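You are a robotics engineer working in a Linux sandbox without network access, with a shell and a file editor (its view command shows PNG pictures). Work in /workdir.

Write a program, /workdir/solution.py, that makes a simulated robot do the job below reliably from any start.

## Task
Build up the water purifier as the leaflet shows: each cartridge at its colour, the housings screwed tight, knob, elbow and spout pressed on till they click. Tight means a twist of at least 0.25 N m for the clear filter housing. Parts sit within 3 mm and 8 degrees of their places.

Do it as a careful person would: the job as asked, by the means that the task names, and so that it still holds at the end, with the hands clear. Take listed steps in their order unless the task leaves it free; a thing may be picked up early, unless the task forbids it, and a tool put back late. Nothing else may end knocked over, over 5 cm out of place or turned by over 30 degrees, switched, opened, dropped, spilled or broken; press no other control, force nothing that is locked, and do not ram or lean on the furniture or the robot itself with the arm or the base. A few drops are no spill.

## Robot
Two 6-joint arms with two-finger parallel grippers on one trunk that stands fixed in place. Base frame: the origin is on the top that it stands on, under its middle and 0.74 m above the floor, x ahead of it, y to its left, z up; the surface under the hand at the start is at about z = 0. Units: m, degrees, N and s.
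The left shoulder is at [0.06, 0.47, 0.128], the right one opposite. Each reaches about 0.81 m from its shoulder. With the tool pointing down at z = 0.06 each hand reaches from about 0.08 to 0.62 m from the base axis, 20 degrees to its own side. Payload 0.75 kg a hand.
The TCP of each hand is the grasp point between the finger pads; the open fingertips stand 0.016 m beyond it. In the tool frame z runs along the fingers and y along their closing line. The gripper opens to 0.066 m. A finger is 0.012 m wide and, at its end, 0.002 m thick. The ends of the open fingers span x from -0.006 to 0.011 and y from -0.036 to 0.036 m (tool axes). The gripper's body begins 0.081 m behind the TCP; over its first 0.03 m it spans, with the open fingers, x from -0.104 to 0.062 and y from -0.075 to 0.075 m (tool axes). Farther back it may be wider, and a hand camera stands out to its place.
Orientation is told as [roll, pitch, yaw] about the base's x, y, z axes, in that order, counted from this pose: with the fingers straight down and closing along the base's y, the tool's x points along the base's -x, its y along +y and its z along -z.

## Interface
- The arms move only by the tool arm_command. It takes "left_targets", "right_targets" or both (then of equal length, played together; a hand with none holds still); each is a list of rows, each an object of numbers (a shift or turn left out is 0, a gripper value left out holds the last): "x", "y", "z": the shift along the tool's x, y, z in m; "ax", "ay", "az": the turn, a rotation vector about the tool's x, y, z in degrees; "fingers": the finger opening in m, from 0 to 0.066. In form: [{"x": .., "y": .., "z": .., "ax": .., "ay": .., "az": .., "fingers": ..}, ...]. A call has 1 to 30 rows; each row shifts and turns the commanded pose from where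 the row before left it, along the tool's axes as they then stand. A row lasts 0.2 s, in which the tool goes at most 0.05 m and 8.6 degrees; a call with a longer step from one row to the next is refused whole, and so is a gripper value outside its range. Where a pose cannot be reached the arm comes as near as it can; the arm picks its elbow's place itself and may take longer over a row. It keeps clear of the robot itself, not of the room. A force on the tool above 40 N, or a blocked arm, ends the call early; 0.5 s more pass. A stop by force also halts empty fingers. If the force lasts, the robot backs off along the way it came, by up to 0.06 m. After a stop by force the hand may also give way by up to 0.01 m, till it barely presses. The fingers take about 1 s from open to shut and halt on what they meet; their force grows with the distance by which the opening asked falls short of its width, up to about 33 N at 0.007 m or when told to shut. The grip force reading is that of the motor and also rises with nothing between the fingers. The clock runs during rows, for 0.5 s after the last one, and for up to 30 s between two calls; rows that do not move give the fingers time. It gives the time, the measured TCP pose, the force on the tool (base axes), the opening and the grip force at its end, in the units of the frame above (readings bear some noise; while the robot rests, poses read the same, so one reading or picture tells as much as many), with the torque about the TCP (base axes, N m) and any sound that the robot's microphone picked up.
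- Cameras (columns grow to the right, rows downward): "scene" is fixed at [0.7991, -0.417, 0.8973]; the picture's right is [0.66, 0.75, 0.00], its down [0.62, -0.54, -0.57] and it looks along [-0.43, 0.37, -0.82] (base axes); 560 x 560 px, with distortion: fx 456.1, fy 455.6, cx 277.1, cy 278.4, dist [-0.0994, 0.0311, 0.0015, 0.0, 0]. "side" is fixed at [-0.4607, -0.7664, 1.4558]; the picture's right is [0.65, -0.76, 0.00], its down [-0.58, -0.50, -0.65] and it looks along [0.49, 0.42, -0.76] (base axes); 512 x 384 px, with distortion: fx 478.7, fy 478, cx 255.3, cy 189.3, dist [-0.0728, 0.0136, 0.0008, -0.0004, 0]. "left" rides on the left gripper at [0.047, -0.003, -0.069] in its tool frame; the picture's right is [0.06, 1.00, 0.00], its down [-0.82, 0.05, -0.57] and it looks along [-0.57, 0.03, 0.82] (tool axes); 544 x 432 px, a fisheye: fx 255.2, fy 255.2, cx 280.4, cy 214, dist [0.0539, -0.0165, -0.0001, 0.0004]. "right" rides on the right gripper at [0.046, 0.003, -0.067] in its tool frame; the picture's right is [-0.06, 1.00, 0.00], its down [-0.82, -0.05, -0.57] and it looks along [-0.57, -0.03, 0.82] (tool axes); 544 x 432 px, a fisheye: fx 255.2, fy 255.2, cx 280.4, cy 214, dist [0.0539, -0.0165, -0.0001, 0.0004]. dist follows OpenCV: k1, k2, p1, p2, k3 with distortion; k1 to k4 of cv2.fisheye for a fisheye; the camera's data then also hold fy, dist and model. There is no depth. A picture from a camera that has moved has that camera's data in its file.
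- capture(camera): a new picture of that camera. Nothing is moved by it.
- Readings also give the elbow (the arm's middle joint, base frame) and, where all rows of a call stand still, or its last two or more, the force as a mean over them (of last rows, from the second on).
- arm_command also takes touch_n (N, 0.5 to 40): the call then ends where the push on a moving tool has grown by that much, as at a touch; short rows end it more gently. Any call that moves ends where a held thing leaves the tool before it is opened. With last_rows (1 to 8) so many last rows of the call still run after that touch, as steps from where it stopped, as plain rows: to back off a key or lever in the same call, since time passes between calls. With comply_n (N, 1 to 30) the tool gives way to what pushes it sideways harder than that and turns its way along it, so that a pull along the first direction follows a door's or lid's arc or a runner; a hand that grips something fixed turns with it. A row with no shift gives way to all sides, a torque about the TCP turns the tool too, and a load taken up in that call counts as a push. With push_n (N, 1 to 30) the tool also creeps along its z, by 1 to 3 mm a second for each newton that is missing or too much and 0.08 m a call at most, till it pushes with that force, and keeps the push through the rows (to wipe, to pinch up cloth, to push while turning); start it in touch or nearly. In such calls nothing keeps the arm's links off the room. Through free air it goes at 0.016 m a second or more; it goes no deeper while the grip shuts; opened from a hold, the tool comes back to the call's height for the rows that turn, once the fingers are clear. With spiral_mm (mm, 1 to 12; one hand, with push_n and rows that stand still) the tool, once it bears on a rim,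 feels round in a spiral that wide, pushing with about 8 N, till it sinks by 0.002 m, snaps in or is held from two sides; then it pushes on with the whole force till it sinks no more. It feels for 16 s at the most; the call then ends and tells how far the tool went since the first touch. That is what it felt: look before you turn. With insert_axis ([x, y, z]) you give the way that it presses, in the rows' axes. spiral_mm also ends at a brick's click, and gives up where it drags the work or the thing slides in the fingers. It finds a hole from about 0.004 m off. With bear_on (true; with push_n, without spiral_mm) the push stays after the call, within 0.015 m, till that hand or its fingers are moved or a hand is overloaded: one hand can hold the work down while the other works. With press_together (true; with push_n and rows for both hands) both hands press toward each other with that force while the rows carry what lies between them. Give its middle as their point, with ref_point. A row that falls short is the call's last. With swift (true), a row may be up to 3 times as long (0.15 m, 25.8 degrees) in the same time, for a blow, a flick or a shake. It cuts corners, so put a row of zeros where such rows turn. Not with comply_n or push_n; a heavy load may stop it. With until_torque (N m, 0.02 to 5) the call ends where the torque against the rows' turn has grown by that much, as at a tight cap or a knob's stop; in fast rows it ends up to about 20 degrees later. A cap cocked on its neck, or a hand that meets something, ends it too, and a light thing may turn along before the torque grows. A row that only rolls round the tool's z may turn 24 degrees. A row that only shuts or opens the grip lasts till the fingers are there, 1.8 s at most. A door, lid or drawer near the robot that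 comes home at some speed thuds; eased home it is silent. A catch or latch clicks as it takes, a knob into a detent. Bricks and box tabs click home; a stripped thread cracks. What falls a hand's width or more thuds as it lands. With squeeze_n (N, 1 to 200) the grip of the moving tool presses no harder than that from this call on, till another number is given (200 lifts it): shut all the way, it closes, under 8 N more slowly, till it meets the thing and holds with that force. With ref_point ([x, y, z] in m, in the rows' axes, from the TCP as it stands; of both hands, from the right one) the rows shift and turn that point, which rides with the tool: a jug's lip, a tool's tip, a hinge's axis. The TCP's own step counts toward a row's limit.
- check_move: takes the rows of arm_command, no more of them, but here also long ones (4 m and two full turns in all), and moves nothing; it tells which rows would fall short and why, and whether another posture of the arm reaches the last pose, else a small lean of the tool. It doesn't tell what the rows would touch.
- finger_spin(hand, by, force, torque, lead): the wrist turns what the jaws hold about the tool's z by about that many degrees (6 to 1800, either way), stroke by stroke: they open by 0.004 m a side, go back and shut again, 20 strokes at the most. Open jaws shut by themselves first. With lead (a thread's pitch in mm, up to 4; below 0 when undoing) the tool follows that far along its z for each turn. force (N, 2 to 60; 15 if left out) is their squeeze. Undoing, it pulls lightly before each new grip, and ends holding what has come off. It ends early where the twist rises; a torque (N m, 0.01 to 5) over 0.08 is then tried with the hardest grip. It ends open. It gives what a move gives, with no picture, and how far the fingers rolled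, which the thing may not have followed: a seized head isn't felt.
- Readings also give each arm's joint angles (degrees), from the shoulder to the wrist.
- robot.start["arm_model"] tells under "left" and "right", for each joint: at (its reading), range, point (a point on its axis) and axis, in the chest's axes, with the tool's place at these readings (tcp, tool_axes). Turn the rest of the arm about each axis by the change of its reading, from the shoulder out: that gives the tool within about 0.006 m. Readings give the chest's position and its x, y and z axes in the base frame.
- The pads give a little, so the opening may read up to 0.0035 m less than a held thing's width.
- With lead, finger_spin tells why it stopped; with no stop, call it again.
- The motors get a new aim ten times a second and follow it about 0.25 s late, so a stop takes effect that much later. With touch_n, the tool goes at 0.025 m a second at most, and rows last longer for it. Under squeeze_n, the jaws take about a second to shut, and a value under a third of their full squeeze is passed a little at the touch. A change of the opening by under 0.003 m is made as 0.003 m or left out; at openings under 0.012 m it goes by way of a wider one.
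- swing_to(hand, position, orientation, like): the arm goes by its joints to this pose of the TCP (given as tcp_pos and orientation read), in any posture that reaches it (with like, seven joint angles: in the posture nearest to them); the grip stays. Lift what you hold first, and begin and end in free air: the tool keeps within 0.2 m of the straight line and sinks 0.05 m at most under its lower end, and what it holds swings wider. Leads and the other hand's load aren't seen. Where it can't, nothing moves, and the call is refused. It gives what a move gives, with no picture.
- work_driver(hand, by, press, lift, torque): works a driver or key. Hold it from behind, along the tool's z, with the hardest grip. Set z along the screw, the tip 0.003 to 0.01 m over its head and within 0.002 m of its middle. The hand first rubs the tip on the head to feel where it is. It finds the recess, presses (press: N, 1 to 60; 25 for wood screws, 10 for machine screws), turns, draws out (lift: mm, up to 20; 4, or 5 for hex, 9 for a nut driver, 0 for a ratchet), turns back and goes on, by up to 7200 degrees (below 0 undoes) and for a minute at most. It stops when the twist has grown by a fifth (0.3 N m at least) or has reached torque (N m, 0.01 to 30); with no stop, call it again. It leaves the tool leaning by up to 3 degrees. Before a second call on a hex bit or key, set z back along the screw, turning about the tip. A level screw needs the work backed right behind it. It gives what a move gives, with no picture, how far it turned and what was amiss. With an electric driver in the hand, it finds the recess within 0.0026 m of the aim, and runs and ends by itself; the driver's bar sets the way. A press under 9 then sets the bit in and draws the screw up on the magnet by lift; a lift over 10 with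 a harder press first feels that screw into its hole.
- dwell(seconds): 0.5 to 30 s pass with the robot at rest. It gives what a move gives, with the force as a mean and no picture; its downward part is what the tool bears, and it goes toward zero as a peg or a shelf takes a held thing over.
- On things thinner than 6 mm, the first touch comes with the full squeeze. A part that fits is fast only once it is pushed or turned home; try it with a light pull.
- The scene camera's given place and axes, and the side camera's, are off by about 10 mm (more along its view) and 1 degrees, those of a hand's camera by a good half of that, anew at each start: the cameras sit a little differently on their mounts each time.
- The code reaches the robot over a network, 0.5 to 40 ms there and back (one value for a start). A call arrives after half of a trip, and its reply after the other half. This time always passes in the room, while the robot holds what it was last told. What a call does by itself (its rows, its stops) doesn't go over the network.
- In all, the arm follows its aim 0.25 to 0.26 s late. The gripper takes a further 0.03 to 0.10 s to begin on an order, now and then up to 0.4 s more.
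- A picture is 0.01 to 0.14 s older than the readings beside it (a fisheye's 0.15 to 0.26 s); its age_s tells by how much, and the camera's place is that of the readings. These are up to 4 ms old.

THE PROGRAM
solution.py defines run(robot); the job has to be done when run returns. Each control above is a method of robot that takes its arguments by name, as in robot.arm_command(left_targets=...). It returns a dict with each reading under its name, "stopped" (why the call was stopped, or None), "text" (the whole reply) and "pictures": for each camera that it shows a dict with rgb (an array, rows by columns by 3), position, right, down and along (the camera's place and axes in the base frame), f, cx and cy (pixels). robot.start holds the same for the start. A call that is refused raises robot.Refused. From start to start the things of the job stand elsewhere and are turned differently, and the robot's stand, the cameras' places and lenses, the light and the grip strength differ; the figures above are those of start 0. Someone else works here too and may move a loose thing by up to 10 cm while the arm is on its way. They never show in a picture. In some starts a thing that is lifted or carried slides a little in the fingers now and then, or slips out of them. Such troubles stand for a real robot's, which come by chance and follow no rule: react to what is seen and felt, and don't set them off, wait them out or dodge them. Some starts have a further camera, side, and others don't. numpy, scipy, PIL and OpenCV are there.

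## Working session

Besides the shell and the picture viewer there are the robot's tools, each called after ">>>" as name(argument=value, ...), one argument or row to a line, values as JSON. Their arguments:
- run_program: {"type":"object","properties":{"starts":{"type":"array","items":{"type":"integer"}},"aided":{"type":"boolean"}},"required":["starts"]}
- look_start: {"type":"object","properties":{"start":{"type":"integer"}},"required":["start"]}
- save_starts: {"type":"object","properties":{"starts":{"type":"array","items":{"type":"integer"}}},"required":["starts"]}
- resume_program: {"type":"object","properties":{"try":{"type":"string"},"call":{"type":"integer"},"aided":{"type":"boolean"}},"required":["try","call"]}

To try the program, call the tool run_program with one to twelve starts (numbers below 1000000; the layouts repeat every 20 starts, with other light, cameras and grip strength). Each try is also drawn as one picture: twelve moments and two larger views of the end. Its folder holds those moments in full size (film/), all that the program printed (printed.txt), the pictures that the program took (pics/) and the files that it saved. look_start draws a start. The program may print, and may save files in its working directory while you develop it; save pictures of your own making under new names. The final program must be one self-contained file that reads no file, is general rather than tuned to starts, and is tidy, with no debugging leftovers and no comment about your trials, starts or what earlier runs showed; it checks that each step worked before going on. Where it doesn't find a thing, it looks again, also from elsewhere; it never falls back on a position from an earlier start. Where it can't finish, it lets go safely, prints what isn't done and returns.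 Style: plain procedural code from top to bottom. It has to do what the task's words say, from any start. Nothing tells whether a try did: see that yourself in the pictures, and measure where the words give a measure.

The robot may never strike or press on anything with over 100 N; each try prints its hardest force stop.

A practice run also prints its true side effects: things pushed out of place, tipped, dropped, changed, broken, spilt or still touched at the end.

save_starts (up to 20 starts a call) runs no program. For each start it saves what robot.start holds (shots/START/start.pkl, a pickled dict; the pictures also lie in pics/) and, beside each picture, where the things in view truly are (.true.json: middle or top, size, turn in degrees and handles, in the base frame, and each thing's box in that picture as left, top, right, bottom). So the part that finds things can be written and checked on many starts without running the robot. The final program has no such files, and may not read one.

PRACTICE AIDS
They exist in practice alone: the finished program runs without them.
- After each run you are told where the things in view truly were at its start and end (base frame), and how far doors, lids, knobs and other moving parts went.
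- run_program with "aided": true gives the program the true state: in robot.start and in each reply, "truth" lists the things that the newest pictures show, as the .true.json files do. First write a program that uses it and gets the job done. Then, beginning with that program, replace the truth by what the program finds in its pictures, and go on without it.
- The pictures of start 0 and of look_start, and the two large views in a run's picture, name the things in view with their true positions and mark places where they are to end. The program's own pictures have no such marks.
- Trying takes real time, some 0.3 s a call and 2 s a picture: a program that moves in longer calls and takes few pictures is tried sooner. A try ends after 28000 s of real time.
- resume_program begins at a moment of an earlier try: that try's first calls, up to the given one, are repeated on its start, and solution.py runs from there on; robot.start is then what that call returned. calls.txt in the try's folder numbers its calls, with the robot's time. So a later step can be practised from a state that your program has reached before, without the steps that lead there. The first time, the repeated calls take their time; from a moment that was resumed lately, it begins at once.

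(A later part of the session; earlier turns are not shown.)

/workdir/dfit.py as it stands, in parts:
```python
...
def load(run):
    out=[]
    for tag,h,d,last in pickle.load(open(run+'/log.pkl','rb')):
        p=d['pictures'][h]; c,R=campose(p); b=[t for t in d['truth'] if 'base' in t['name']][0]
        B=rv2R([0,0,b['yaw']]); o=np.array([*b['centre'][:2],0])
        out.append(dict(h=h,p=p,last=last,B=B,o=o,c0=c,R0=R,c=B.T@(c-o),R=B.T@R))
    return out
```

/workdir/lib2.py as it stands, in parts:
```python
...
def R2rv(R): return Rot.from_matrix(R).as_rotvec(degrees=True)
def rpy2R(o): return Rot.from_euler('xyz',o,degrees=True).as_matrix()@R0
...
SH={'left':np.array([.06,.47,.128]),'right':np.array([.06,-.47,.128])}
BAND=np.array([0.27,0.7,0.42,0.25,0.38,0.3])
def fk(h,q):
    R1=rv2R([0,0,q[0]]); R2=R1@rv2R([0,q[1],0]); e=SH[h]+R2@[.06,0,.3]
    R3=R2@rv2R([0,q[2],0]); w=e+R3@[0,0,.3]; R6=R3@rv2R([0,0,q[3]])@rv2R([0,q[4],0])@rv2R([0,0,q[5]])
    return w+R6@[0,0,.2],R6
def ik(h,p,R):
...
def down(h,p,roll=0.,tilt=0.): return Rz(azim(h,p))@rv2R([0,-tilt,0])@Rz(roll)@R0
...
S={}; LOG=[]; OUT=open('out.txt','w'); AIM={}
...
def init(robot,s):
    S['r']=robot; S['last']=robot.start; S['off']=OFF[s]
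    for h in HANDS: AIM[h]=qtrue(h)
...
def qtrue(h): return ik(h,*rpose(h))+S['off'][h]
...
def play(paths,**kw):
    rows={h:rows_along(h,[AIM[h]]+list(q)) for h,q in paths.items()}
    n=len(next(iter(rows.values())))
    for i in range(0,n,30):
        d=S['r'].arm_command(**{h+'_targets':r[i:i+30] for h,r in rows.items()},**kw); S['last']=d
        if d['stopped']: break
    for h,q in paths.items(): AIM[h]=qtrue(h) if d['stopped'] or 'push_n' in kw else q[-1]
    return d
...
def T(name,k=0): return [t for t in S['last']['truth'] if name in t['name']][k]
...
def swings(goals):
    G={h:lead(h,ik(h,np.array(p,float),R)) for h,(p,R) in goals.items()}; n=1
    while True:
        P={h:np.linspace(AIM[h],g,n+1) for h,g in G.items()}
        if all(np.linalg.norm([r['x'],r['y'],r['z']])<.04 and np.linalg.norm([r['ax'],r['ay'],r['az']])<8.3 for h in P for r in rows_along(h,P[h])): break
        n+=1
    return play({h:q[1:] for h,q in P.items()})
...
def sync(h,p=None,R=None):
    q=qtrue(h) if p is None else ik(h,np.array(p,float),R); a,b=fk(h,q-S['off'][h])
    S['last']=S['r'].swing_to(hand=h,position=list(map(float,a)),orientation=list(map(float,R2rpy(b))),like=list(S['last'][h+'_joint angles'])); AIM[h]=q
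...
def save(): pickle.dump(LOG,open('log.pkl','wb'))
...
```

View /workdir/v/a.png

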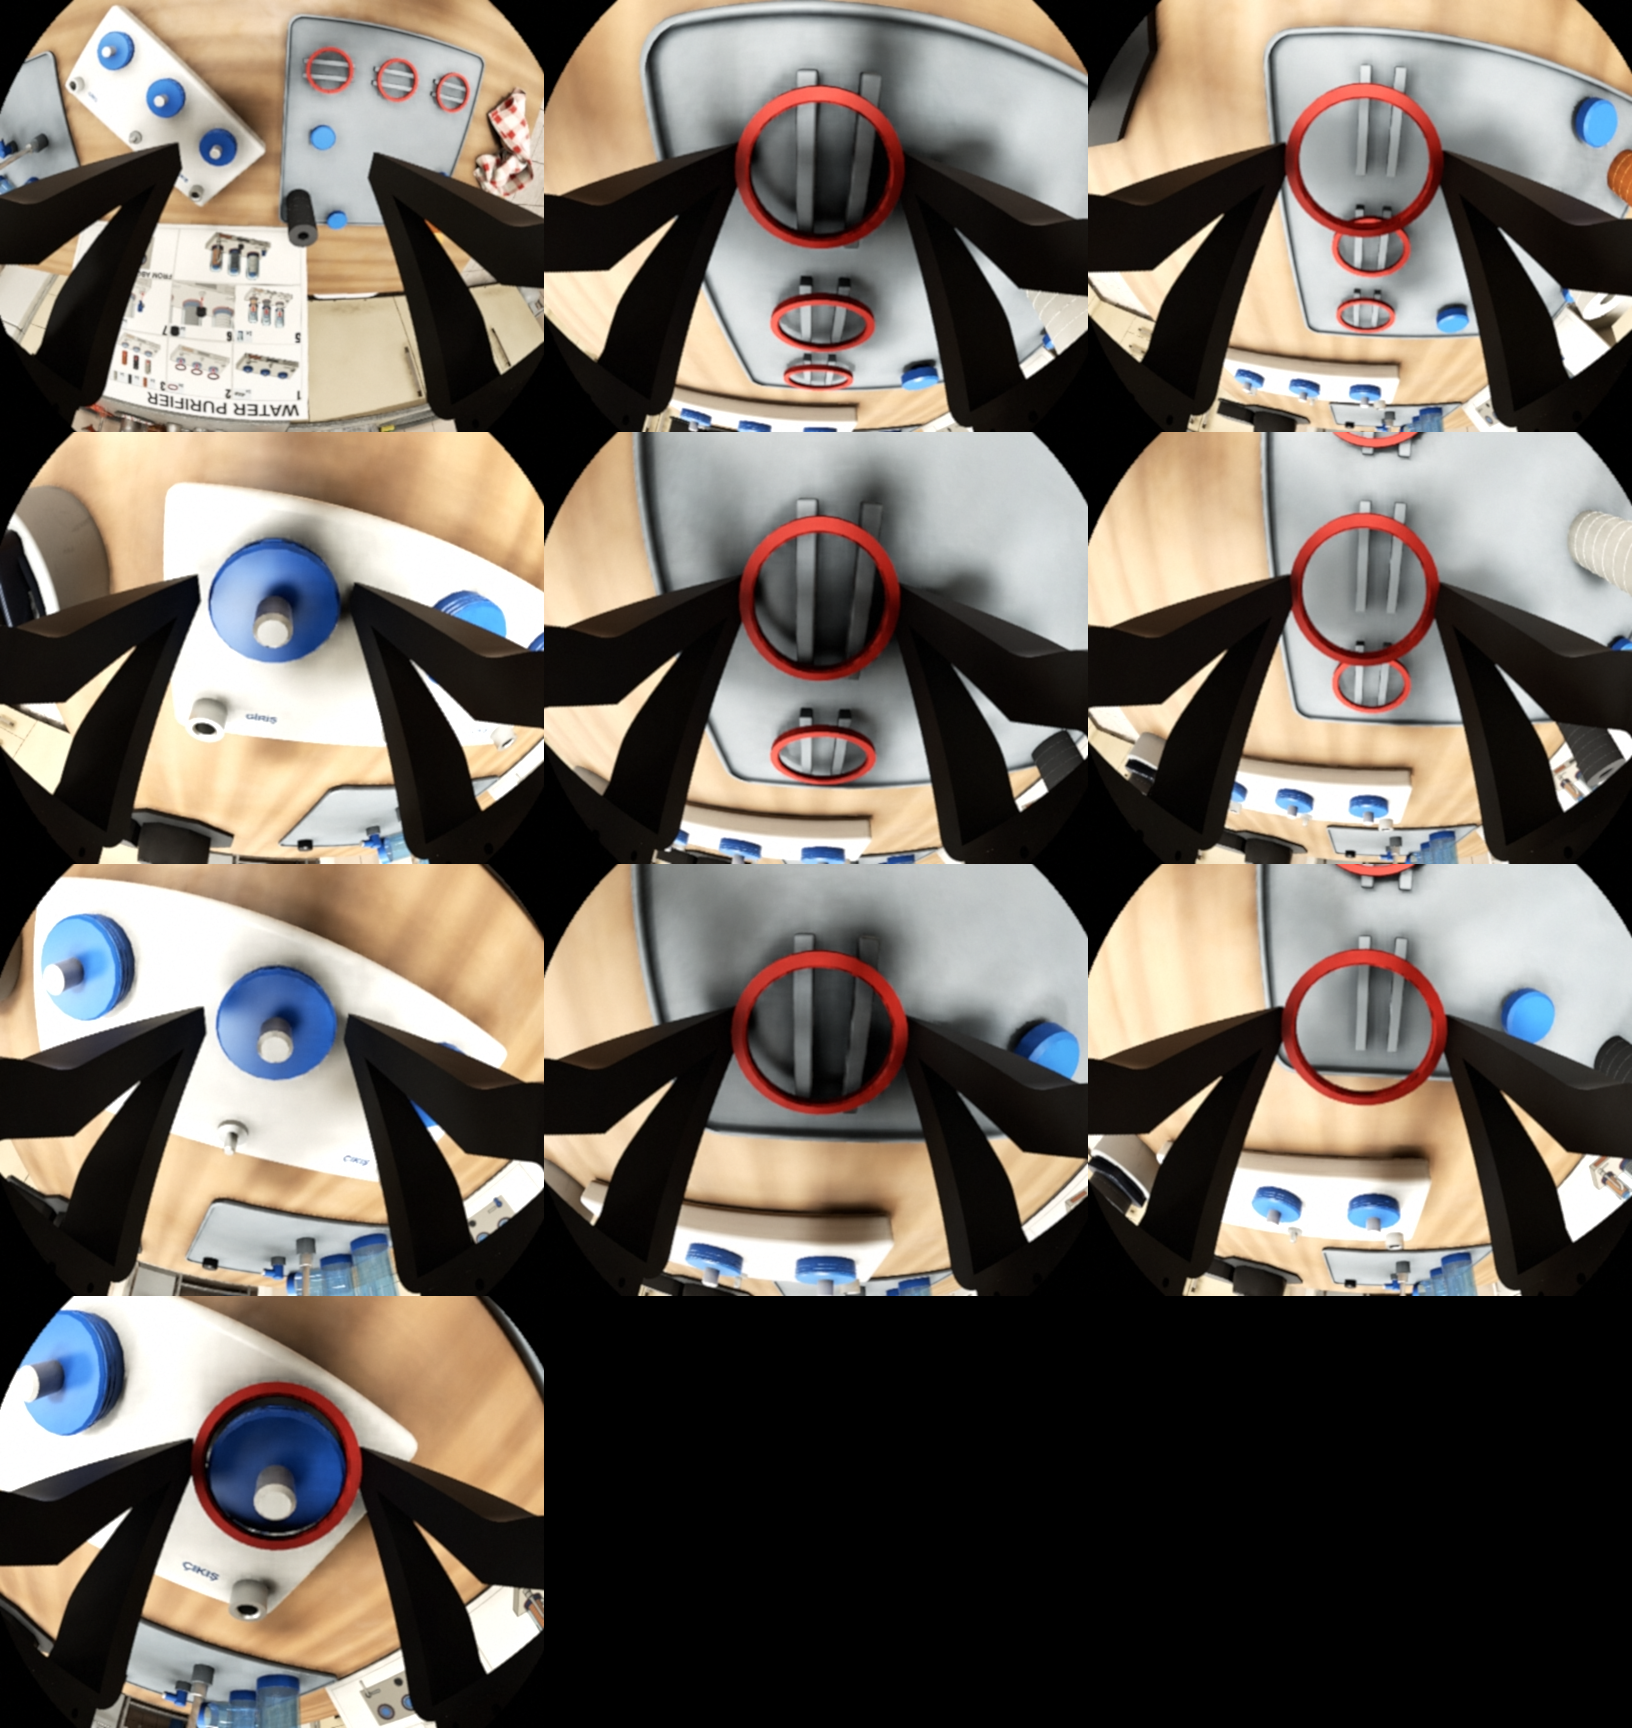

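```bash
cd /workdir && cat lib2.py > solution.py; cat >> solution.py <<'E'
def run(robot):
    init(robot,3); S['off']={h:np.zeros(6) for h in HANDS}
    for h in HANDS: sync(h)
    rng=np.random.default_rng(1); D=[]
    for i in range(14):
        G={}
        for h in HANDS:
            s=1 if h=='left' else -1
            while True:
                p=np.array([rng.uniform(.15,.42),s*rng.uniform(.12,.5),rng.uniform(.19,.28)])
                if not .25<np.linalg.norm((p-SH[h])[:2])<.6: continue
                R=down(h,p,rng.uniform(-60,60),rng.uniform(0,50))
                try: G[h]=ik(h,p,R)
                except AssertionError: continue
                if abs(G[h][4])<120: break
        swings({h:fk(h,G[h]) for h in HANDS})
        for k in range(7):
            A={h:AIM[h].copy() for h in HANDS}; M={h:qtrue(h) for h in HANDS}
            if k<2: dq={h:(1-2*k)*np.ones(6)*1.8 for h in HANDS}
            else: dq={h:rng.normal(0,1,6)*BAND*1.2 for h in HANDS}
            play({h:[AIM[h]+dq[h]] for h in HANDS})
            for h in HANDS: D.append(np.r_[h=='right',k,A[h],M[h],AIM[h],qtrue(h)])
    np.save('d.npy',D)
E
```

```text
(no output)
```

>>> run_program(
  starts=[3,15,28],
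  aided=true,
)

```text
start 3: the program ran to its end; ended at 112 s after 114 calls; force stops 0; side effects: none; picture: runs/012_start3/film.png
truly, at the start (base frame, m): purifier base middle [0.359, -0.014, 0.029], turned 43.0 degrees; red sealing ring middle [0.31, 0.373, 0.013], turned -90.0 degrees; white filter cartridge middle [0.446, 0.319, 0.047], turned 173.0 degrees; blue cartridge stopper middle [0.528, 0.237, 0.013], turned -92.0 degrees; red sealing ring middle [0.31, 0.285, 0.013], turned -90.0 degrees; black filter cartridge middle [0.499, 0.174, 0.047], turned -107.0 degrees; blue cartridge stopper middle [0.448, 0.398, 0.013], turned 116.0 degrees; red sealing ring middle [0.31, 0.197, 0.013], turned -90.0 degrees; orange filter cartridge middle [0.511, 0.367, 0.047], turned 28.0 degrees; blue cartridge stopper middle [0.395, 0.197, 0.013], turned -90.0 degrees; clear filter housing middle [0.48, -0.237, 0.061], turned -90.0 degrees; clear filter housing middle [0.48, -0.325, 0.061], turned -90.0 degrees; clear filter housing middle [0.49, -0.399, 0.032], turned 139.0 degrees; blue inlet elbow middle [0.373, -0.35, 0.022], turned -90.0 degrees; black flow knob middle [0.289, -0.427, 0.014], turned 29.0 degrees; swan neck spout middle [0.359, -0.255, 0.076], turned -90.0 degrees
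truly, at the end (base frame, m): purifier base middle [0.359, -0.014, 0.029], turned 43.0 degrees; red sealing ring middle [0.31, 0.373, 0.013], turned -90.0 degrees; white filter cartridge middle [0.446, 0.319, 0.047], turned 173.0 degrees; blue cartridge stopper middle [0.528, 0.237, 0.013], turned -92.0 degrees; red sealing ring middle [0.31, 0.285, 0.013], turned -90.0 degrees; black filter cartridge middle [0.499, 0.174, 0.047], turned -107.0 degrees; blue cartridge stopper middle [0.448, 0.398, 0.013], turned 116.0 degrees; red sealing ring middle [0.31, 0.197, 0.013], turned -90.0 degrees; orange filter cartridge middle [0.511, 0.367, 0.047], turned 28.0 degrees; blue cartridge stopper middle [0.395, 0.197, 0.013], turned -90.0 degrees; clear filter housing middle [0.48, -0.237, 0.061], turned -90.0 degrees; clear filter housing middle [0.48, -0.325, 0.061], turned -90.0 degrees; clear filter housing middle [0.49, -0.399, 0.032], turned 139.0 degrees; blue inlet elbow middle [0.373, -0.35, 0.022], turned -90.0 degrees; black flow knob middle [0.289, -0.427, 0.014], turned 29.0 degrees; swan neck spout middle [0.359, -0.255, 0.076], turned -90.0 degrees

start 15: the program ran to its end; ended at 110 s after 114 calls; force stops 0; side effects: none; picture: runs/012_start15/film.png
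truly, at the start (base frame, m): purifier base middle [0.32, 0.005, 0.029], turned -165.0 degrees; red sealing ring middle [0.26, 0.373, 0.013], turned -90.0 degrees; white filter cartridge middle [0.419, 0.259, 0.047], turned -96.0 degrees; blue cartridge stopper middle [0.374, 0.391, 0.013], turned 126.0 degrees; red sealing ring middle [0.26, 0.285, 0.013], turned -90.0 degrees; black filter cartridge middle [0.43, 0.197, 0.047], turned -90.0 degrees; blue cartridge stopper middle [0.36, 0.301, 0.013], turned -135.0 degrees; red sealing ring middle [0.26, 0.197, 0.013], turned -90.0 degrees; orange filter cartridge middle [0.433, 0.397, 0.047], turned 162.0 degrees; blue cartridge stopper middle [0.345, 0.197, 0.013], turned -90.0 degrees; clear filter housing middle [0.397, -0.236, 0.032], turned -29.0 degrees; clear filter housing middle [0.43, -0.325, 0.061], turned -90.0 degrees; clear filter housing middle [0.43, -0.413, 0.061], turned -90.0 degrees; blue inlet elbow middle [0.346, -0.303, 0.012], turned -149.0 degrees; black flow knob middle [0.295, -0.403, 0.014], turned 158.0 degrees; swan neck spout middle [0.309, -0.255, 0.076], turned -90.0 degrees
truly, at the end (base frame, m): purifier base middle [0.32, 0.005, 0.029], turned -165.0 degrees; red sealing ring middle [0.26, 0.373, 0.013], turned -90.0 degrees; white filter cartridge middle [0.419, 0.259, 0.047], turned -96.0 degrees; blue cartridge stopper middle [0.374, 0.391, 0.013], turned 126.0 degrees; red sealing ring middle [0.26, 0.285, 0.013], turned -90.0 degrees; black filter cartridge middle [0.43, 0.197, 0.047], turned -90.0 degrees; blue cartridge stopper middle [0.36, 0.301, 0.013], turned -135.0 degrees; red sealing ring middle [0.26, 0.197, 0.013], turned -90.0 degrees; orange filter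 cartridge middle [0.433, 0.397, 0.047], turned 162.0 degrees; blue cartridge stopper middle [0.345, 0.197, 0.013], turned -90.0 degrees; clear filter housing middle [0.397, -0.236, 0.032], turned -29.0 degrees; clear filter housing middle [0.43, -0.325, 0.061], turned -90.0 degrees; clear filter housing middle [0.43, -0.413, 0.061], turned -90.0 degrees; blue inlet elbow middle [0.346, -0.303, 0.012], turned -149.0 degrees; black flow knob middle [0.295, -0.403, 0.014], turned 158.0 degrees; swan neck spout middle [0.309, -0.255, 0.076], turned -90.0 degrees

start 28: the program ran to its end; ended at 110 s after 114 calls; force stops 0; side effects: none; picture: runs/012_start28/film.png
truly, at the start (base frame, m): purifier base middle [0.362, 0.081, 0.029], turned 23.0 degrees; red sealing ring middle [0.31, 0.473, 0.013], turned -90.0 degrees; white filter cartridge middle [0.517, 0.368, 0.047], turned 11.0 degrees; blue cartridge stopper middle [0.531, 0.46, 0.013], turned -4.0 degrees; red sealing ring middle [0.31, 0.385, 0.013], turned -90.0 degrees; black filter cartridge middle [0.501, 0.297, 0.047], turned -29.0 degrees; blue cartridge stopper middle [0.388, 0.401, 0.013], turned -146.0 degrees; red sealing ring middle [0.31, 0.297, 0.013], turned -90.0 degrees; orange filter cartridge middle [0.48, 0.473, 0.047], turned -90.0 degrees; blue cartridge stopper middle [0.395, 0.297, 0.013], turned -90.0 degrees; clear filter housing middle [0.46, -0.121, 0.061], turned -78.0 degrees; clear filter housing middle [0.491, -0.251, 0.032], turned 117.0 degrees; clear filter housing middle [0.428, -0.432, 0.028], turned 161.0 degrees; blue inlet elbow middle [0.374, -0.212, 0.012], turned 169.0 degrees; black flow knob middle [0.335, -0.398, 0.01], turned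 89.0 degrees; swan neck spout middle [0.346, -0.164, 0.076], turned -78.0 degrees
truly, at the end (base frame, m): purifier base middle [0.362, 0.081, 0.029], turned 23.0 degrees; red sealing ring middle [0.31, 0.473, 0.013], turned -90.0 degrees; white filter cartridge middle [0.517, 0.368, 0.047], turned 11.0 degrees; blue cartridge stopper middle [0.531, 0.46, 0.013], turned -4.0 degrees; red sealing ring middle [0.31, 0.385, 0.013], turned -90.0 degrees; black filter cartridge middle [0.501, 0.297, 0.047], turned -29.0 degrees; blue cartridge stopper middle [0.388, 0.401, 0.013], turned -146.0 degrees; red sealing ring middle [0.31, 0.297, 0.013], turned -90.0 degrees; orange filter cartridge middle [0.48, 0.473, 0.047], turned -90.0 degrees; blue cartridge stopper middle [0.395, 0.297, 0.013], turned -90.0 degrees; clear filter housing middle [0.46, -0.121, 0.061], turned -78.0 degrees; clear filter housing middle [0.491, -0.251, 0.032], turned 117.0 degrees; clear filter housing middle [0.428, -0.432, 0.028], turned 161.0 degrees; blue inlet elbow middle [0.374, -0.212, 0.012], turned 169.0 degrees; black flow knob middle [0.335, -0.398, 0.01], turned 89.0 degrees; swan neck spout middle [0.346, -0.164, 0.076], turned -78.0 degrees
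```

```bash
cd /workdir; cat > t6.py <<'E'
import numpy as np,glob
np.set_printoptions(suppress=True,linewidth=170,precision=2)
for f in sorted(glob.glob('runs/012*/d.npy')):
    D=np.load(f); print(f)
    for r in (0,1):
        d=D[D[:,0]==r]; k=d[:,1]; c0,m0,c1,m1=d[:,2:8],d[:,8:14],d[:,14:20],d[:,20:26]
        up,dn=(c1-m1)[k==0],(c1-m1)[k==1]; mid=(up+dn)/2; band=(up-dn)/2; q=np.radians(m1[k==1])
        print(' band',band.mean(0),band.std(0),'mid',mid.mean(0),mid.std(0))
        t=np.sin(q[:,1]+q[:,2]+q[:,4])
        A=np.c_[np.sin(q[:,1]+.197),np.sin(q[:,1]+q[:,2]),t]
        for j,cols in((1,[0,1,2]),(2,[1,2]),(4,[2])):
            x=np.linalg.lstsq(A[:,cols],mid[:,j],rcond=None)[0]; print('   j',j,x,'res',(A[:,cols]@x-mid[:,j]).std().round(3),end='')
        print()
E
python3 t6.py
```

```text
runs/012_start15/d.npy
 band [0.23 0.55 0.34 0.11 0.29 0.26] [0.11 0.15 0.13 0.15 0.09 0.16] mid [-0.14 -0.61 -0.49  0.02  0.01 -0.1 ] [0.17 0.2  0.23 0.12 0.23 0.25]
   j 1 [-0.52 -0.69  0.12] res 0.159   j 2 [-0.29 -0.66] res 0.188   j 4 [0.1] res 0.224
 band [0.1  0.51 0.35 0.2  0.27 0.11] [0.1  0.11 0.13 0.12 0.08 0.2 ] mid [-0.01 -0.55 -0.48  0.   -0.06 -0.02] [0.12 0.31 0.26 0.14 0.14 0.23]
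   j 1 [-1.52 -0.63 -0.23] res 0.164   j 2 [-0.32 -0.41] res 0.248   j 4 [-0.12] res 0.144
runs/012_start28/d.npy
 band [0.16 0.5  0.45 0.17 0.37 0.15] [0.08 0.14 0.08 0.1  0.1  0.18] mid [-0.17 -0.57 -0.46  0.12 -0.06 -0.29] [0.21 0.27 0.21 0.22 0.17 0.28]
   j 1 [-1.16 -0.62 -0.2 ] res 0.141   j 2 [-0.4  -0.22] res 0.204   j 4 [-0.18] res 0.173
 band [0.16 0.52 0.47 0.18 0.23 0.21] [0.11 0.08 0.12 0.16 0.13 0.21] mid [-0.14 -0.53 -0.47  0.13 -0.16 -0.16] [0.22 0.13 0.2  0.21 0.17 0.34]
   j 1 [-0.46 -0.51 -0.19] res 0.107   j 2 [-0.47  0.  ] res 0.205   j 4 [-0.32] res 0.18
runs/012_start3/d.npy
 band [0.12 0.49 0.43 0.17 0.33 0.1 ] [0.1  0.16 0.12 0.11 0.12 0.1 ] mid [ 0.01 -0.47 -0.6   0.05 -0.03 -0.02] [0.22 0.19 0.18 0.15 0.15 0.28]
   j 1 [-0.71 -0.47 -0.22] res 0.12   j 2 [-0.72  0.36] res 0.166   j 4 [-0.22] res 0.127
 band [0.13 0.47 0.47 0.2  0.24 0.19] [0.12 0.11 0.07 0.2  0.12 0.25] mid [-0.13 -0.57 -0.39  0.13 -0.18 -0.18] [0.22 0.17 0.21 0.21 0.24 0.35]
   j 1 [-0.45 -0.62 -0.03] res 0.146   j 2 [-0.44  0.11] res 0.212   j 4 [-0.46] res 0.222
```

```bash
cd /workdir && cat > t6.py <<'E'
import numpy as np,glob
np.set_printoptions(suppress=True,linewidth=190,precision=2)
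D=np.load('runs/012_start3/d.npy'); d=D[D[:,0]==0]
k=d[:,1]; c0,m0,c1,m1=d[:,2:8],d[:,8:14],d[:,14:20],d[:,20:26]
for i in range(14,49): 
    print(int(k[i]),'|'.join(f"{(c1-c0)[i,j]:5.2f} {(m1-m0)[i,j]:5.2f} {(c1-m1)[i,j]:5.2f} " for j in range(6)))
print((c1-m1)[k==0]); print((c1-m1)[k==1])
E
python3 t6.py
```

```text
0  1.80  1.71  0.38 | 1.80  0.93  0.11 | 1.80  1.51 -0.16 | 1.80  1.73  0.03 | 1.80  2.01  0.28 | 1.80  1.50  0.37 
1 -1.80 -1.80  0.37 |-1.80 -0.96 -0.72 |-1.80 -0.81 -1.16 |-1.80 -1.52 -0.25 |-1.80 -1.14 -0.37 |-1.80 -1.68  0.25 
2  0.05 -0.00  0.43 |-1.80 -1.61 -0.91 |-0.00 -0.02 -1.14 | 0.27  0.32 -0.30 |-0.11 -0.28 -0.20 |-0.23 -0.70  0.72 
3 -0.04  0.25  0.14 |-0.06 -0.01 -0.95 | 0.05 -0.05 -1.03 |-0.01 -0.29 -0.02 | 0.08  0.00 -0.13 |-0.60  0.03  0.09 
4  0.05  0.10  0.09 |-0.78 -0.92 -0.81 | 1.45  0.46 -0.04 | 0.26  0.03  0.21 |-0.52 -0.24 -0.40 |-0.28  0.01 -0.21 
5 -0.88 -0.73 -0.06 | 0.04 -0.15 -0.62 |-0.82  0.02 -0.87 | 0.33  0.56 -0.01 | 0.08 -0.17 -0.15 | 0.20 -0.11  0.10 
6 -0.01  0.04 -0.11 |-1.06 -0.71 -0.97 | 0.94  0.07 -0.01 |-0.29 -0.44  0.14 |-0.14 -0.05 -0.23 | 0.18  0.68 -0.41 
0  1.80  1.83 -0.31 | 1.80  1.30  0.17 | 1.80  1.69 -0.60 | 1.80  1.64  0.31 | 1.80  0.71  0.50 | 1.80  2.32 -0.29 
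1 -1.80 -1.77 -0.35 |-1.80 -0.23 -1.40 |-1.80 -1.46 -0.94 |-1.80 -1.69  0.21 |-1.80 -0.67 -0.63 |-1.80 -1.48 -0.61 
2  0.17 -0.06 -0.12 |-0.96 -1.00 -1.36 |-0.38 -0.36 -0.96 | 0.11  0.18  0.14 | 0.18 -0.25 -0.19 |-0.14 -0.38 -0.38 
3 -0.36 -0.23 -0.25 | 0.08 -0.02 -1.26 |-0.09 -0.01 -1.04 | 0.06  0.16  0.04 |-0.73 -0.65 -0.27 | 0.65  0.07  0.21 
4 -0.02 -0.01 -0.25 | 0.21 -0.02 -1.04 |-0.38 -0.45 -0.96 | 0.20  0.14  0.11 |-0.21 -0.21 -0.28 |-0.31  0.09 -0.19 
5 -0.33 -0.42 -0.17 | 0.03 -0.04 -0.96 |-0.69 -0.74 -0.91 | 0.01  0.07  0.05 |-0.03 -0.09 -0.21 | 0.32  0.03  0.10 
6 -0.24 -0.12 -0.28 | 0.72  0.05 -0.29 |-0.02 -0.10 -0.83 |-0.53 -0.51  0.03 | 0.29  0.06  0.02 | 0.31  0.40  0.01 
0  1.80  1.91 -0.16 | 1.80  1.71  0.16 | 1.80  1.02 -0.47 | 1.80  1.58  0.45 | 1.80  1.78  0.42 | 1.80  2.04 -0.26 
1 -1.80 -1.75 -0.21 |-1.80 -0.33 -1.32 |-1.80 -0.84 -1.44 |-1.80 -1.27 -0.08 |-1.80 -1.32 -0.06 |-1.80 -1.67 -0.39 
2 -0.16 -0.20 -0.17 |-0.59 -0.60 -1.31 | 0.07 -0.19 -1.18 |-0.09  0.01 -0.18 | 0.66  0.16  0.44 | 0.00 -0.23 -0.16 
3 -0.12  0.00 -0.29 |-0.10 -0.17 -1.23 |-0.71 -0.57 -1.31 |-0.01 -0.15 -0.04 |-0.76 -0.24 -0.08 | 0.50  0.15  0.19 
4 -0.30 -0.30 -0.28 |-0.16 -0.03 -1.35 |-0.26 -0.37 -1.20 | 0.28  0.09  0.16 | 0.52  0.11  0.33 | 0.01  0.09  0.11 
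5 -0.74 -0.81 -0.21 | 0.22 -0.09 -1.05 |-0.55 -0.49 -1.27 | 0.18  0.21  0.13 |-0.60 -0.02 -0.25 |-0.18 -0.03 -0.03 
6 -0.00 -0.11 -0.11 |-1.41 -1.02 -1.44 | 0.43 -0.11 -0.73 | 0.12  0.20  0.05 | 0.40  0.03  0.12 |-0.12  0.04 -0.19 
0  1.80  1.47  0.21 | 1.80  0.58 -0.04 | 1.80  2.13 -0.29 | 1.80  1.63  0.32 | 1.80  0.84  0.50 | 1.80  1.28  0.04 
1 -1.80 -1.59  0.00 |-1.80 -0.48 -1.36 |-1.80 -1.26 -0.83 |-1.80 -1.28 -0.20 |-1.80 -1.08 -0.21 |-1.80 -1.67 -0.10 
2 -0.22 -0.00 -0.21 | 0.45 -0.05 -0.85 | 0.06  0.03 -0.80 | 0.46 -0.04  0.30 |-0.00 -0.27  0.06 | 0.36  0.22  0.04 
3  0.22 -0.05  0.05 | 0.65  0.16 -0.36 |-0.06 -0.19 -0.66 |-0.08  0.28 -0.06 |-0.09  0.04 -0.07 |-0.61 -0.54 -0.02 
4 -0.15 -0.02 -0.08 | 1.67  1.37 -0.06 |-0.81 -0.38 -1.09 | 0.17  0.00  0.11 | 0.43  0.12  0.24 | 0.14 -0.05  0.17 
5 -0.38 -0.43 -0.04 | 0.88  0.94 -0.11 | 0.44 -0.08 -0.57 |-0.22  0.05 -0.15 | 0.41  0.26  0.39 | 0.04  0.11  0.10 
6  0.33  0.12  0.17 |-0.51 -0.02 -0.61 | 0.14  0.03 -0.46 | 0.13 -0.06  0.04 | 0.67  0.78  0.29 |-0.18 -0.07 -0.01 
0  1.80  1.88  0.11 | 1.80  0.69  0.20 | 1.80  1.87  0.01 | 1.80  1.78  0.20 | 1.80  1.58 -0.05 | 1.80  1.54  0.05 
1 -1.80 -1.67 -0.03 |-1.80 -1.00 -0.59 |-1.80 -0.96 -0.83 |-1.80 -1.31 -0.29 |-1.80 -1.19 -0.66 |-1.80 -2.04  0.29 
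2  0.29  0.09  0.17 | 1.79  1.16  0.03 | 0.46 -0.05 -0.32 |-0.08 -0.20 -0.18 | 0.02 -0.52 -0.13 |-0.17  0.15 -0.03 
3  0.57  0.85 -0.11 | 0.07  0.09  0.01 | 0.81  0.67 -0.17 | 0.21 -0.36  0.39 |-0.19 -0.10 -0.22 | 0.10  0.27 -0.20 
4 -0.00  0.01 -0.12 |-1.28 -0.56 -0.71 | 0.13  0.09 -0.13 | 0.19  0.09  0.49 | 0.07 -0.00 -0.14 | 0.10  0.49 -0.59 
5  0.83  0.48  0.23 |-0.08 -0.16 -0.63 | 0.50  0.40 -0.03 | 0.38  0.82  0.05 |-0.06 -0.02 -0.18 |-0.30 -1.02  0.14 
6  0.18  0.59 -0.18 |-1.79 -1.85 -0.58 | 0.12  0.27 -0.18 | 0.01 -0.53  0.59 |-0.62 -0.30 -0.51 | 0.78  1.69 -0.76 
[[ 0.5  -0.08 -0.09  0.05  0.26  0.53]
 [ 0.36 -0.15 -0.01 -0.03  0.29  0.54]
 [ 0.38  0.11 -0.16  0.03  0.28  0.37]
 [-0.31  0.17 -0.6   0.31  0.5  -0.29]
 [-0.16  0.16 -0.47  0.45  0.42 -0.26]
 [ 0.21 -0.04 -0.29  0.32  0.5   0.04]
 [ 0.11  0.2   0.01  0.2  -0.05  0.05]
 [-0.14 -0.24  0.19  0.51  0.2  -0.29]
 [-0.02 -0.13 -0.15  0.41  0.6  -0.15]
 [-0.04  0.03 -0.17  0.24  0.18 -0.23]
 [ 0.36  0.05 -0.23  0.23  0.46  0.16]
 [ 0.21  0.32 -0.43  0.22  0.38  0.1 ]
 [ 0.24  0.05 -0.16 -0.06  0.11  0.34]
 [ 0.17 -0.17  0.17  0.18  0.02  0.27]]
[[ 0.38 -1.29 -0.92 -0.42 -0.46  0.41]
 [-0.14 -1.26 -0.77 -0.24 -0.6  -0.09]
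 [ 0.37 -0.72 -1.16 -0.25 -0.37  0.25]
 [-0.35 -1.4  -0.94  0.21 -0.63 -0.61]
 [-0.21 -1.32 -1.44 -0.08 -0.06 -0.39]
 [ 0.   -1.36 -0.83 -0.2  -0.21 -0.1 ]
 [-0.03 -0.59 -0.83 -0.29 -0.66  0.29]
 [-0.17 -0.88 -0.99 -0.22 -0.11 -0.27]
 [-0.4  -0.44 -1.06  0.1  -0.38 -0.42]
 [-0.4  -0.86 -0.82  0.34 -0.52 -0.52]
 [-0.05 -1.07 -1.37 -0.22 -0.13  0.02]
 [-0.43 -0.61 -1.17  0.04 -0.38 -0.29]
 [-0.06 -0.64 -1.35 -0.09 -0.06  0.12]
 [-0.02 -1.04 -0.86 -0.28 -0.46 -0.14]]
```

```bash
cd /workdir && cat > t7.py <<'E'
import os; os.makedirs('tmp',exist_ok=True); os.chdir('tmp'); exec(open('../lib2.py').read())
np.set_printoptions(precision=3)
for run in ('005_start3','005_start15'):
  L=pickle.load(open(f'../runs/{run}/log.pkl','rb'))
  for H in HANDS:
    E=[];Q=[];CC=[];Q2=[]
    for tag,h,d,last in L:
        if h!=H: continue
        j=np.array(last[h+'_joint angles']); p=np.array(last[h+'_tcp_pos']); R=rpy2R(last[h+'_orientation'])
        q=ik(h,p,R); Q.append(q); Q2.append(j)
        pic=d['pictures'][h]; Rc=np.stack([pic['right'],pic['down'],pic['along']],1)
        CC.append(np.r_[R.T@(pic['position']-p)*1000,R2rv(R.T@Rc)])
    Q=np.array(Q);Q2=np.array(Q2); print(run,H,Q[0],Q2[0]); print(' cam in tool',np.mean(CC,0),np.std(CC,0))
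    J=Q2[:,[0,1,3,4,5,6]]
    s=np.sign([np.corrcoef(Q[:,k],J[:,k])[0,1] for k in range(6)]); print(' sign',s,'off',(Q-J*s).mean(0),'sd',(Q-J*s).std(0))
    Jq=J*s+np.round((Q-J*s).mean(0)/90)*90
    X=[]
    for q,(tag,h,d,last) in zip(Jq,[l for l in L if l[1]==H]):
        a,b=fk(h,q); pic=d['pictures'][h]; Rc=np.stack([pic['right'],pic['down'],pic['along']],1)
        X.append(np.r_[(a-last[h+'_tcp_pos'])*1000,R2rv(b.T@rpy2R(last[h+'_orientation'])),b.T@(pic['position']-a)*1000,R2rv(b.T@Rc)])
    print(' fk(joints)',np.mean(X,0),np.std(X,0))
print({k:v for k,v in pic.items() if k!='rgb'}); print(last['text'][:900])
E
python3 t7.py
```

```text
005_start3 left [-53.094  34.49   48.077   1.534  78.758 133.21 ] [  53.1   34.6    0.    48.    -1.6   78.7 -133.2]
 cam in tool [ 47.072  -2.788 -68.664 -28.068 -26.453  83.646] [0.178 0.195 0.121 0.034 0.037 0.026]
 sign [-1.  1.  1. -1.  1. -1.] off [-0.011 -0.122  0.098  0.039 -0.008 -0.069] sd [0.029 0.04  0.051 0.06  0.056 0.062]
 fk(joints) [  0.188  -0.399  -0.418  -0.013  -0.054  -0.041  47.247  -2.766 -69.125 -28.125 -26.475  83.6  ] [0.242 0.18  0.245 0.046 0.044 0.047 0.313 0.302 0.227 0.039 0.039 0.047]
005_start3 right [ 61.812  30.807  51.472   4.937  78.771 145.661] [ 61.8  31.    0.   51.3   5.   78.8 145.6]
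 cam in tool [ 47.385   2.758 -69.781 -26.876 -28.532  90.234] [0.462 0.449 0.211 0.038 0.023 0.025]
 sign [1. 1. 1. 1. 1. 1.] off [ 0.006 -0.093  0.062 -0.012  0.032  0.064] sd [0.041 0.062 0.084 0.058 0.068 0.04 ]
 fk(joints) [  0.211   0.37   -0.384  -0.     -0.034   0.049  47.462   2.72  -70.225 -26.895 -28.572  90.275] [0.299 0.265 0.282 0.041 0.049 0.045 0.693 0.701 0.339 0.039 0.043 0.045]
005_start15 left [-50.853  32.477  48.128   0.592  92.254 125.328] [  50.9   32.5    0.    48.2   -0.6   92.1 -125.4]
 cam in tool [ 47.036  -2.799 -68.659 -28.114 -26.43   83.669] [0.146 0.171 0.145 0.055 0.051 0.027]
 sign [-1.  1.  1. -1.  1. -1.] off [ 0.01  -0.102  0.061 -0.008  0.013 -0.037] sd [0.033 0.042 0.059 0.04  0.072 0.057]
 fk(joints) [  0.124  -0.325  -0.477  -0.001  -0.044  -0.049  47.165  -2.854 -69.119 -28.156 -26.45   83.613] [0.268 0.216 0.25  0.038 0.054 0.051 0.387 0.306 0.231 0.06  0.067 0.06 ]
005_start15 right [ 66.452  29.7    52.894   4.888  77.919 145.543] [ 66.5  29.8   0.   52.9   4.9  77.8 145.5]
 cam in tool [ 46.774   3.147 -69.856 -26.85  -28.554  90.217] [1.022 1.04  0.23  0.065 0.056 0.027]
 sign [1. 1. 1. 1. 1. 1.] off [-0.007 -0.111  0.071 -0.009  0.038  0.051] sd [0.031 0.043 0.054 0.06  0.062 0.06 ]
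 fk(joints) [  0.17    0.477  -0.427   0.003  -0.048   0.055  46.867   3.195 -70.355 -26.876 -28.61   90.26 ] [0.241 0.192 0.328 0.049 0.036 0.058 0.893 0.753 0.334 0.063 0.065 0.052]
{'position': array([0.225, 0.064, 0.26 ]), 'right': array([0.916, 0.349, 0.196]), 'down': array([ 0.266, -0.898,  0.351]), 'along': array([ 0.299, -0.269, -0.916]), 'f': 255.2, 'cx': 280.4, 'cy': 214.0, 'fy': 255.2, 'dist': array([ 0.054, -0.017, -0.   ,  0.   ]), 'model': 'fisheye', 'age_s': 0.166}
time_s: 106.9
left_tcp_pos: [0.2486, 0.3993, 0.249]
left_orientation: [-0.6, -0.1, -20.3]
left_contact_force: [1.0, -0.2, 0.0]
left_mean force: [1.02, 0.17, -0.08]
left_wrist_torque: [-0.06, -0.01, -0.03]
left_finger_gap: 0.0659
left_finger_force: 0.0
left_joint angles: [20.0, -29.8, 0.0, 113.9, 0.6, 95.8, -0.3]
left_elbow: [-0.031, 0.5029, 0.418]
right_tcp_pos: [0.2498, 0.0418, 0.1817]
right_orientation: [12.4, 13.2, -62.9]
right_contact_force: [5.8, 16.7, 3.7]
right_mean force: [6.34, 17.65, 3.36]
right_wrist_torque: [-0.32, 0.03, 0.0]
right_finger_gap: 0.0659
right_finger_force: 0.1
right_joint angles: [69.2, 25.8, 0.0, 64.4, 1.3, 71.8, 133.2]
right_elbow: [0.125, -0.2982, 0.372]
right joints allow a turn about the tool's z of: [40.0, -300.0]
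chest position: [0.0001, 0.0001, 0.1281]
chest axes: [[1.0, 0.0, 0.0], [0.0, 1.0, 0.0], [0.0, 0.0, 1.0]]
```

```bash
cd /workdir && cat lib2.py > solution.py; cat >> solution.py <<'E'
def run(robot):
    init(robot,3); S['off']={h:np.zeros(6) for h in HANDS}
    for h in HANDS: sync(h)
    rng=np.random.default_rng(1); D=[]
    for i in range(10):
        G={}
        for h in HANDS:
            s=1 if h=='left' else -1
            while True:
                p=np.array([rng.uniform(.15,.42),s*rng.uniform(.12,.5),rng.uniform(.19,.28)])
                if not .25<np.linalg.norm((p-SH[h])[:2])<.6: continue
                R=down(h,p,rng.uniform(-60,60),rng.uniform(0,50))
                try: G[h]=ik(h,p,R)
                except AssertionError: continue
                if abs(G[h][4])<120: break
        swings({h:fk(h,G[h]) for h in HANDS})
        for k in range(7):
            A={h:AIM[h].copy() for h in HANDS}; M={h:qtrue(h) for h in HANDS}
            if k<2: dq={h:(1-2*k)*np.ones(6)*1.8 for h in HANDS}
            else: dq={h:rng.normal(0,1,6)*BAND*1.2 for h in HANDS}
            play({h:[AIM[h]+dq[h]] for h in HANDS}); M1={h:qtrue(h) for h in HANDS}
            S['last']=robot.dwell(seconds=.5); M2={h:qtrue(h) for h in HANDS}
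            play({h:[AIM[h]] for h in HANDS})
            for h in HANDS: D.append(np.r_[h=='right',k,A[h],M[h],AIM[h],qtrue(h),M1[h],M2[h]])
    np.save('d.npy',D)
E
cat > t6.py <<'E'
import numpy as np,glob
np.set_printoptions(suppress=True,linewidth=190,precision=2)
D=np.load(sorted(glob.glob('runs/*/d.npy'))[-1]); d=D[D[:,0]==0]
k=d[:,1]; c0,m0,c1,m1,ma,mb=d[:,2:8],d[:,8:14],d[:,14:20],d[:,20:26],d[:,26:32],d[:,32:38]
print('dwell',(mb-ma).std(0),'still row',(m1-mb).std(0))
for i in range(14,35): 
    print(int(k[i]),'|'.join(f"{(c1-c0)[i,j]:5.2f} {(m1-m0)[i,j]:5.2f} {(c1-m1)[i,j]:5.2f} " for j in range(6)))
print((c1-m1)[k==0]); print((c1-m1)[k==1])
E
```

```text
(no output)
```

>>> run_program(
  starts=[3],
  aided=true,
)

```text
start 3: the program ran to its end; ended at 201 s after 222 calls; force stops 0; side effects: none; picture: runs/013_start3/film.png
truly, at the start (base frame, m): purifier base middle [0.359, -0.014, 0.029], turned 43.0 degrees; red sealing ring middle [0.31, 0.373, 0.013], turned -90.0 degrees; white filter cartridge middle [0.446, 0.319, 0.047], turned 173.0 degrees; blue cartridge stopper middle [0.528, 0.237, 0.013], turned -92.0 degrees; red sealing ring middle [0.31, 0.285, 0.013], turned -90.0 degrees; black filter cartridge middle [0.499, 0.174, 0.047], turned -107.0 degrees; blue cartridge stopper middle [0.448, 0.398, 0.013], turned 116.0 degrees; red sealing ring middle [0.31, 0.197, 0.013], turned -90.0 degrees; orange filter cartridge middle [0.511, 0.367, 0.047], turned 28.0 degrees; blue cartridge stopper middle [0.395, 0.197, 0.013], turned -90.0 degrees; clear filter housing middle [0.48, -0.237, 0.061], turned -90.0 degrees; clear filter housing middle [0.48, -0.325, 0.061], turned -90.0 degrees; clear filter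 housing middle [0.49, -0.399, 0.032], turned 139.0 degrees; blue inlet elbow middle [0.373, -0.35, 0.022], turned -90.0 degrees; black flow knob middle [0.289, -0.427, 0.014], turned 29.0 degrees; swan neck spout middle [0.359, -0.255, 0.076], turned -90.0 degrees
truly, at the end (base frame, m): purifier base middle [0.359, -0.014, 0.029], turned 43.0 degrees; red sealing ring middle [0.31, 0.373, 0.013], turned -90.0 degrees; white filter cartridge middle [0.446, 0.319, 0.047], turned 173.0 degrees; blue cartridge stopper middle [0.528, 0.237, 0.013], turned -92.0 degrees; red sealing ring middle [0.31, 0.285, 0.013], turned -90.0 degrees; black filter cartridge middle [0.499, 0.174, 0.047], turned -107.0 degrees; blue cartridge stopper middle [0.448, 0.398, 0.013], turned 116.0 degrees; red sealing ring middle [0.31, 0.197, 0.013], turned -90.0 degrees; orange filter cartridge middle [0.511, 0.367, 0.047], turned 28.0 degrees; blue cartridge stopper middle [0.395, 0.197, 0.013], turned -90.0 degrees; clear filter housing middle [0.48, -0.237, 0.061], turned -90.0 degrees; clear filter housing middle [0.48, -0.325, 0.061], turned -90.0 degrees; clear filter housing middle [0.49, -0.399, 0.032], turned 139.0 degrees; blue inlet elbow middle [0.373, -0.35, 0.022], turned -90.0 degrees; black flow knob middle [0.289, -0.427, 0.014], turned 29.0 degrees; swan neck spout middle [0.359, -0.255, 0.076], turned -90.0 degrees
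```

```bash
cd /workdir && python3 t6.py
```

```text
dwell [0.07 0.06 0.07 0.11 0.11 0.14] still row [0.04 0.02 0.04 0.08 0.04 0.09]
0  1.80  1.72  0.08 | 1.80  0.99  0.05 | 1.80  1.78 -0.40 | 1.80  1.90 -0.01 | 1.80  1.97  0.15 | 1.80  1.32  0.25 
1 -1.80 -1.26 -0.45 |-1.80 -1.17 -0.58 |-1.80 -0.79 -1.42 |-1.80 -1.96  0.16 |-1.80 -1.64 -0.01 |-1.80 -1.02 -0.54 
2  0.05 -0.26 -0.14 |-1.80 -1.92 -0.46 |-0.00 -0.26 -1.16 | 0.27  0.41  0.01 |-0.11  0.01 -0.13 |-0.23 -0.43 -0.33 
3 -0.04 -0.01 -0.17 |-0.06 -0.03 -0.49 | 0.05 -0.08 -1.02 |-0.01 -0.02  0.02 | 0.08  0.00 -0.06 |-0.60 -0.49 -0.44 
4  0.05 -0.07 -0.05 |-0.78 -0.52 -0.75 | 1.45  0.74 -0.31 | 0.26  0.28  0.00 |-0.52 -0.49 -0.09 |-0.28 -0.61 -0.10 
5 -0.88 -0.78 -0.14 | 0.04 -0.01 -0.70 |-0.82 -0.37 -0.76 | 0.33  0.11  0.23 | 0.08  0.19 -0.20 | 0.20  0.03  0.06 
6 -0.01  0.00 -0.15 |-1.06 -1.07 -0.70 | 0.94  0.56 -0.39 |-0.29 -0.03 -0.04 |-0.14 -0.34  0.01 | 0.18  0.27 -0.02 
0  1.80  1.50  0.10 | 1.80  2.31 -0.40 | 1.80  0.64 -0.41 | 1.80  1.82 -0.02 | 1.80  1.64  0.26 | 1.80  1.78  0.09 
1 -1.80 -1.56 -0.14 |-1.80 -0.62 -1.59 |-1.80 -1.22 -0.98 |-1.80 -1.60 -0.23 |-1.80 -1.41 -0.13 |-1.80 -1.68 -0.03 
2  0.17  0.13 -0.10 |-0.96 -0.91 -1.63 |-0.38 -0.63 -0.73 | 0.11 -0.42  0.30 | 0.18  0.26 -0.21 |-0.14  0.39 -0.56 
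3 -0.36 -0.24 -0.23 | 0.08 -0.11 -1.44 |-0.09  0.01 -0.83 | 0.06  0.15  0.22 |-0.73 -0.97  0.03 | 0.65  0.23 -0.13 
4 -0.02 -0.08 -0.17 | 0.21 -0.05 -1.18 |-0.38 -0.36 -0.85 | 0.20  0.31  0.10 |-0.21  0.00 -0.18 |-0.31 -0.16 -0.28 
5 -0.33 -0.34 -0.17 | 0.03 -0.06 -1.09 |-0.69 -0.43 -1.10 | 0.01 -0.10  0.22 |-0.03 -0.31  0.10 | 0.32  0.22 -0.18 
6 -0.24 -0.17 -0.24 | 0.72  0.03 -0.39 |-0.02 -0.18 -0.94 |-0.53 -0.39  0.07 | 0.29  0.22  0.16 | 0.31  0.33 -0.20 
0  1.80  1.96 -0.05 | 1.80  2.06 -0.31 | 1.80  0.70  0.08 | 1.80  1.83  0.10 | 1.80  1.79  0.09 | 1.80  1.60  0.13 
1 -1.80 -1.68 -0.18 |-1.80 -0.60 -1.51 |-1.80 -1.16 -0.56 |-1.80 -1.51 -0.19 |-1.80 -1.41 -0.30 |-1.80 -1.53 -0.14 
2 -0.16 -0.24 -0.09 |-0.59 -0.68 -1.43 | 0.07  0.05 -0.55 |-0.09 -0.06 -0.22 | 0.66  0.06  0.29 | 0.00 -0.17  0.03 
3 -0.12 -0.01 -0.20 |-0.10  0.00 -1.53 |-0.71 -0.59 -0.66 |-0.01 -0.28  0.05 |-0.76 -0.32 -0.15 | 0.50  0.73 -0.20 
4 -0.30 -0.29 -0.21 |-0.16 -0.15 -1.53 |-0.26 -0.04 -0.89 | 0.28  0.20  0.14 | 0.52  0.10  0.27 | 0.01  0.01 -0.21 
5 -0.74 -0.76 -0.19 | 0.22 -0.02 -1.29 |-0.55 -0.43 -1.01 | 0.18  0.20  0.11 |-0.60 -0.29 -0.04 |-0.18 -0.20 -0.19 
6 -0.00 -0.08 -0.11 |-1.41 -1.14 -1.56 | 0.43 -0.07 -0.52 | 0.12  0.27 -0.03 | 0.40  0.04  0.32 |-0.12 -0.03 -0.28 
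[[ 0.51 -0.16 -0.09 -0.06  0.14  0.6 ]
 [ 0.09 -0.14 -0.23  0.13  0.07 -0.  ]
 [ 0.08  0.05 -0.4  -0.01  0.15  0.25]
 [ 0.1  -0.4  -0.41 -0.02  0.26  0.09]
 [-0.05 -0.31  0.08  0.1   0.09  0.13]
 [-0.16 -0.34 -0.09  0.13  0.09 -0.23]
 [-0.11 -0.4  -0.15  0.37  0.25 -0.17]
 [-0.05 -0.22 -0.01  0.35  0.1  -0.2 ]
 [ 0.09 -0.22 -0.32  0.29  0.3   0.08]
 [-0.04 -0.   -0.13  0.37 -0.03 -0.34]]
[[ 0.31 -1.53 -0.9  -0.49 -0.08  0.24]
 [ 0.46 -1.16 -0.83 -0.27 -0.4   0.42]
 [-0.45 -0.58 -1.42  0.16 -0.01 -0.54]
 [-0.14 -1.59 -0.98 -0.23 -0.13 -0.03]
 [-0.18 -1.51 -0.56 -0.19 -0.3  -0.14]
 [-0.32 -1.41 -0.8   0.02 -0.08 -0.51]
 [-0.17 -0.81 -1.11 -0.15  0.12  0.17]
 [-0.12 -0.9  -0.68 -0.23 -0.26 -0.24]
 [-0.06 -0.7  -1.   -0.07 -0.1  -0.01]
 [-0.27 -0.65 -1.21  0.3  -0.   -0.6 ]]
```

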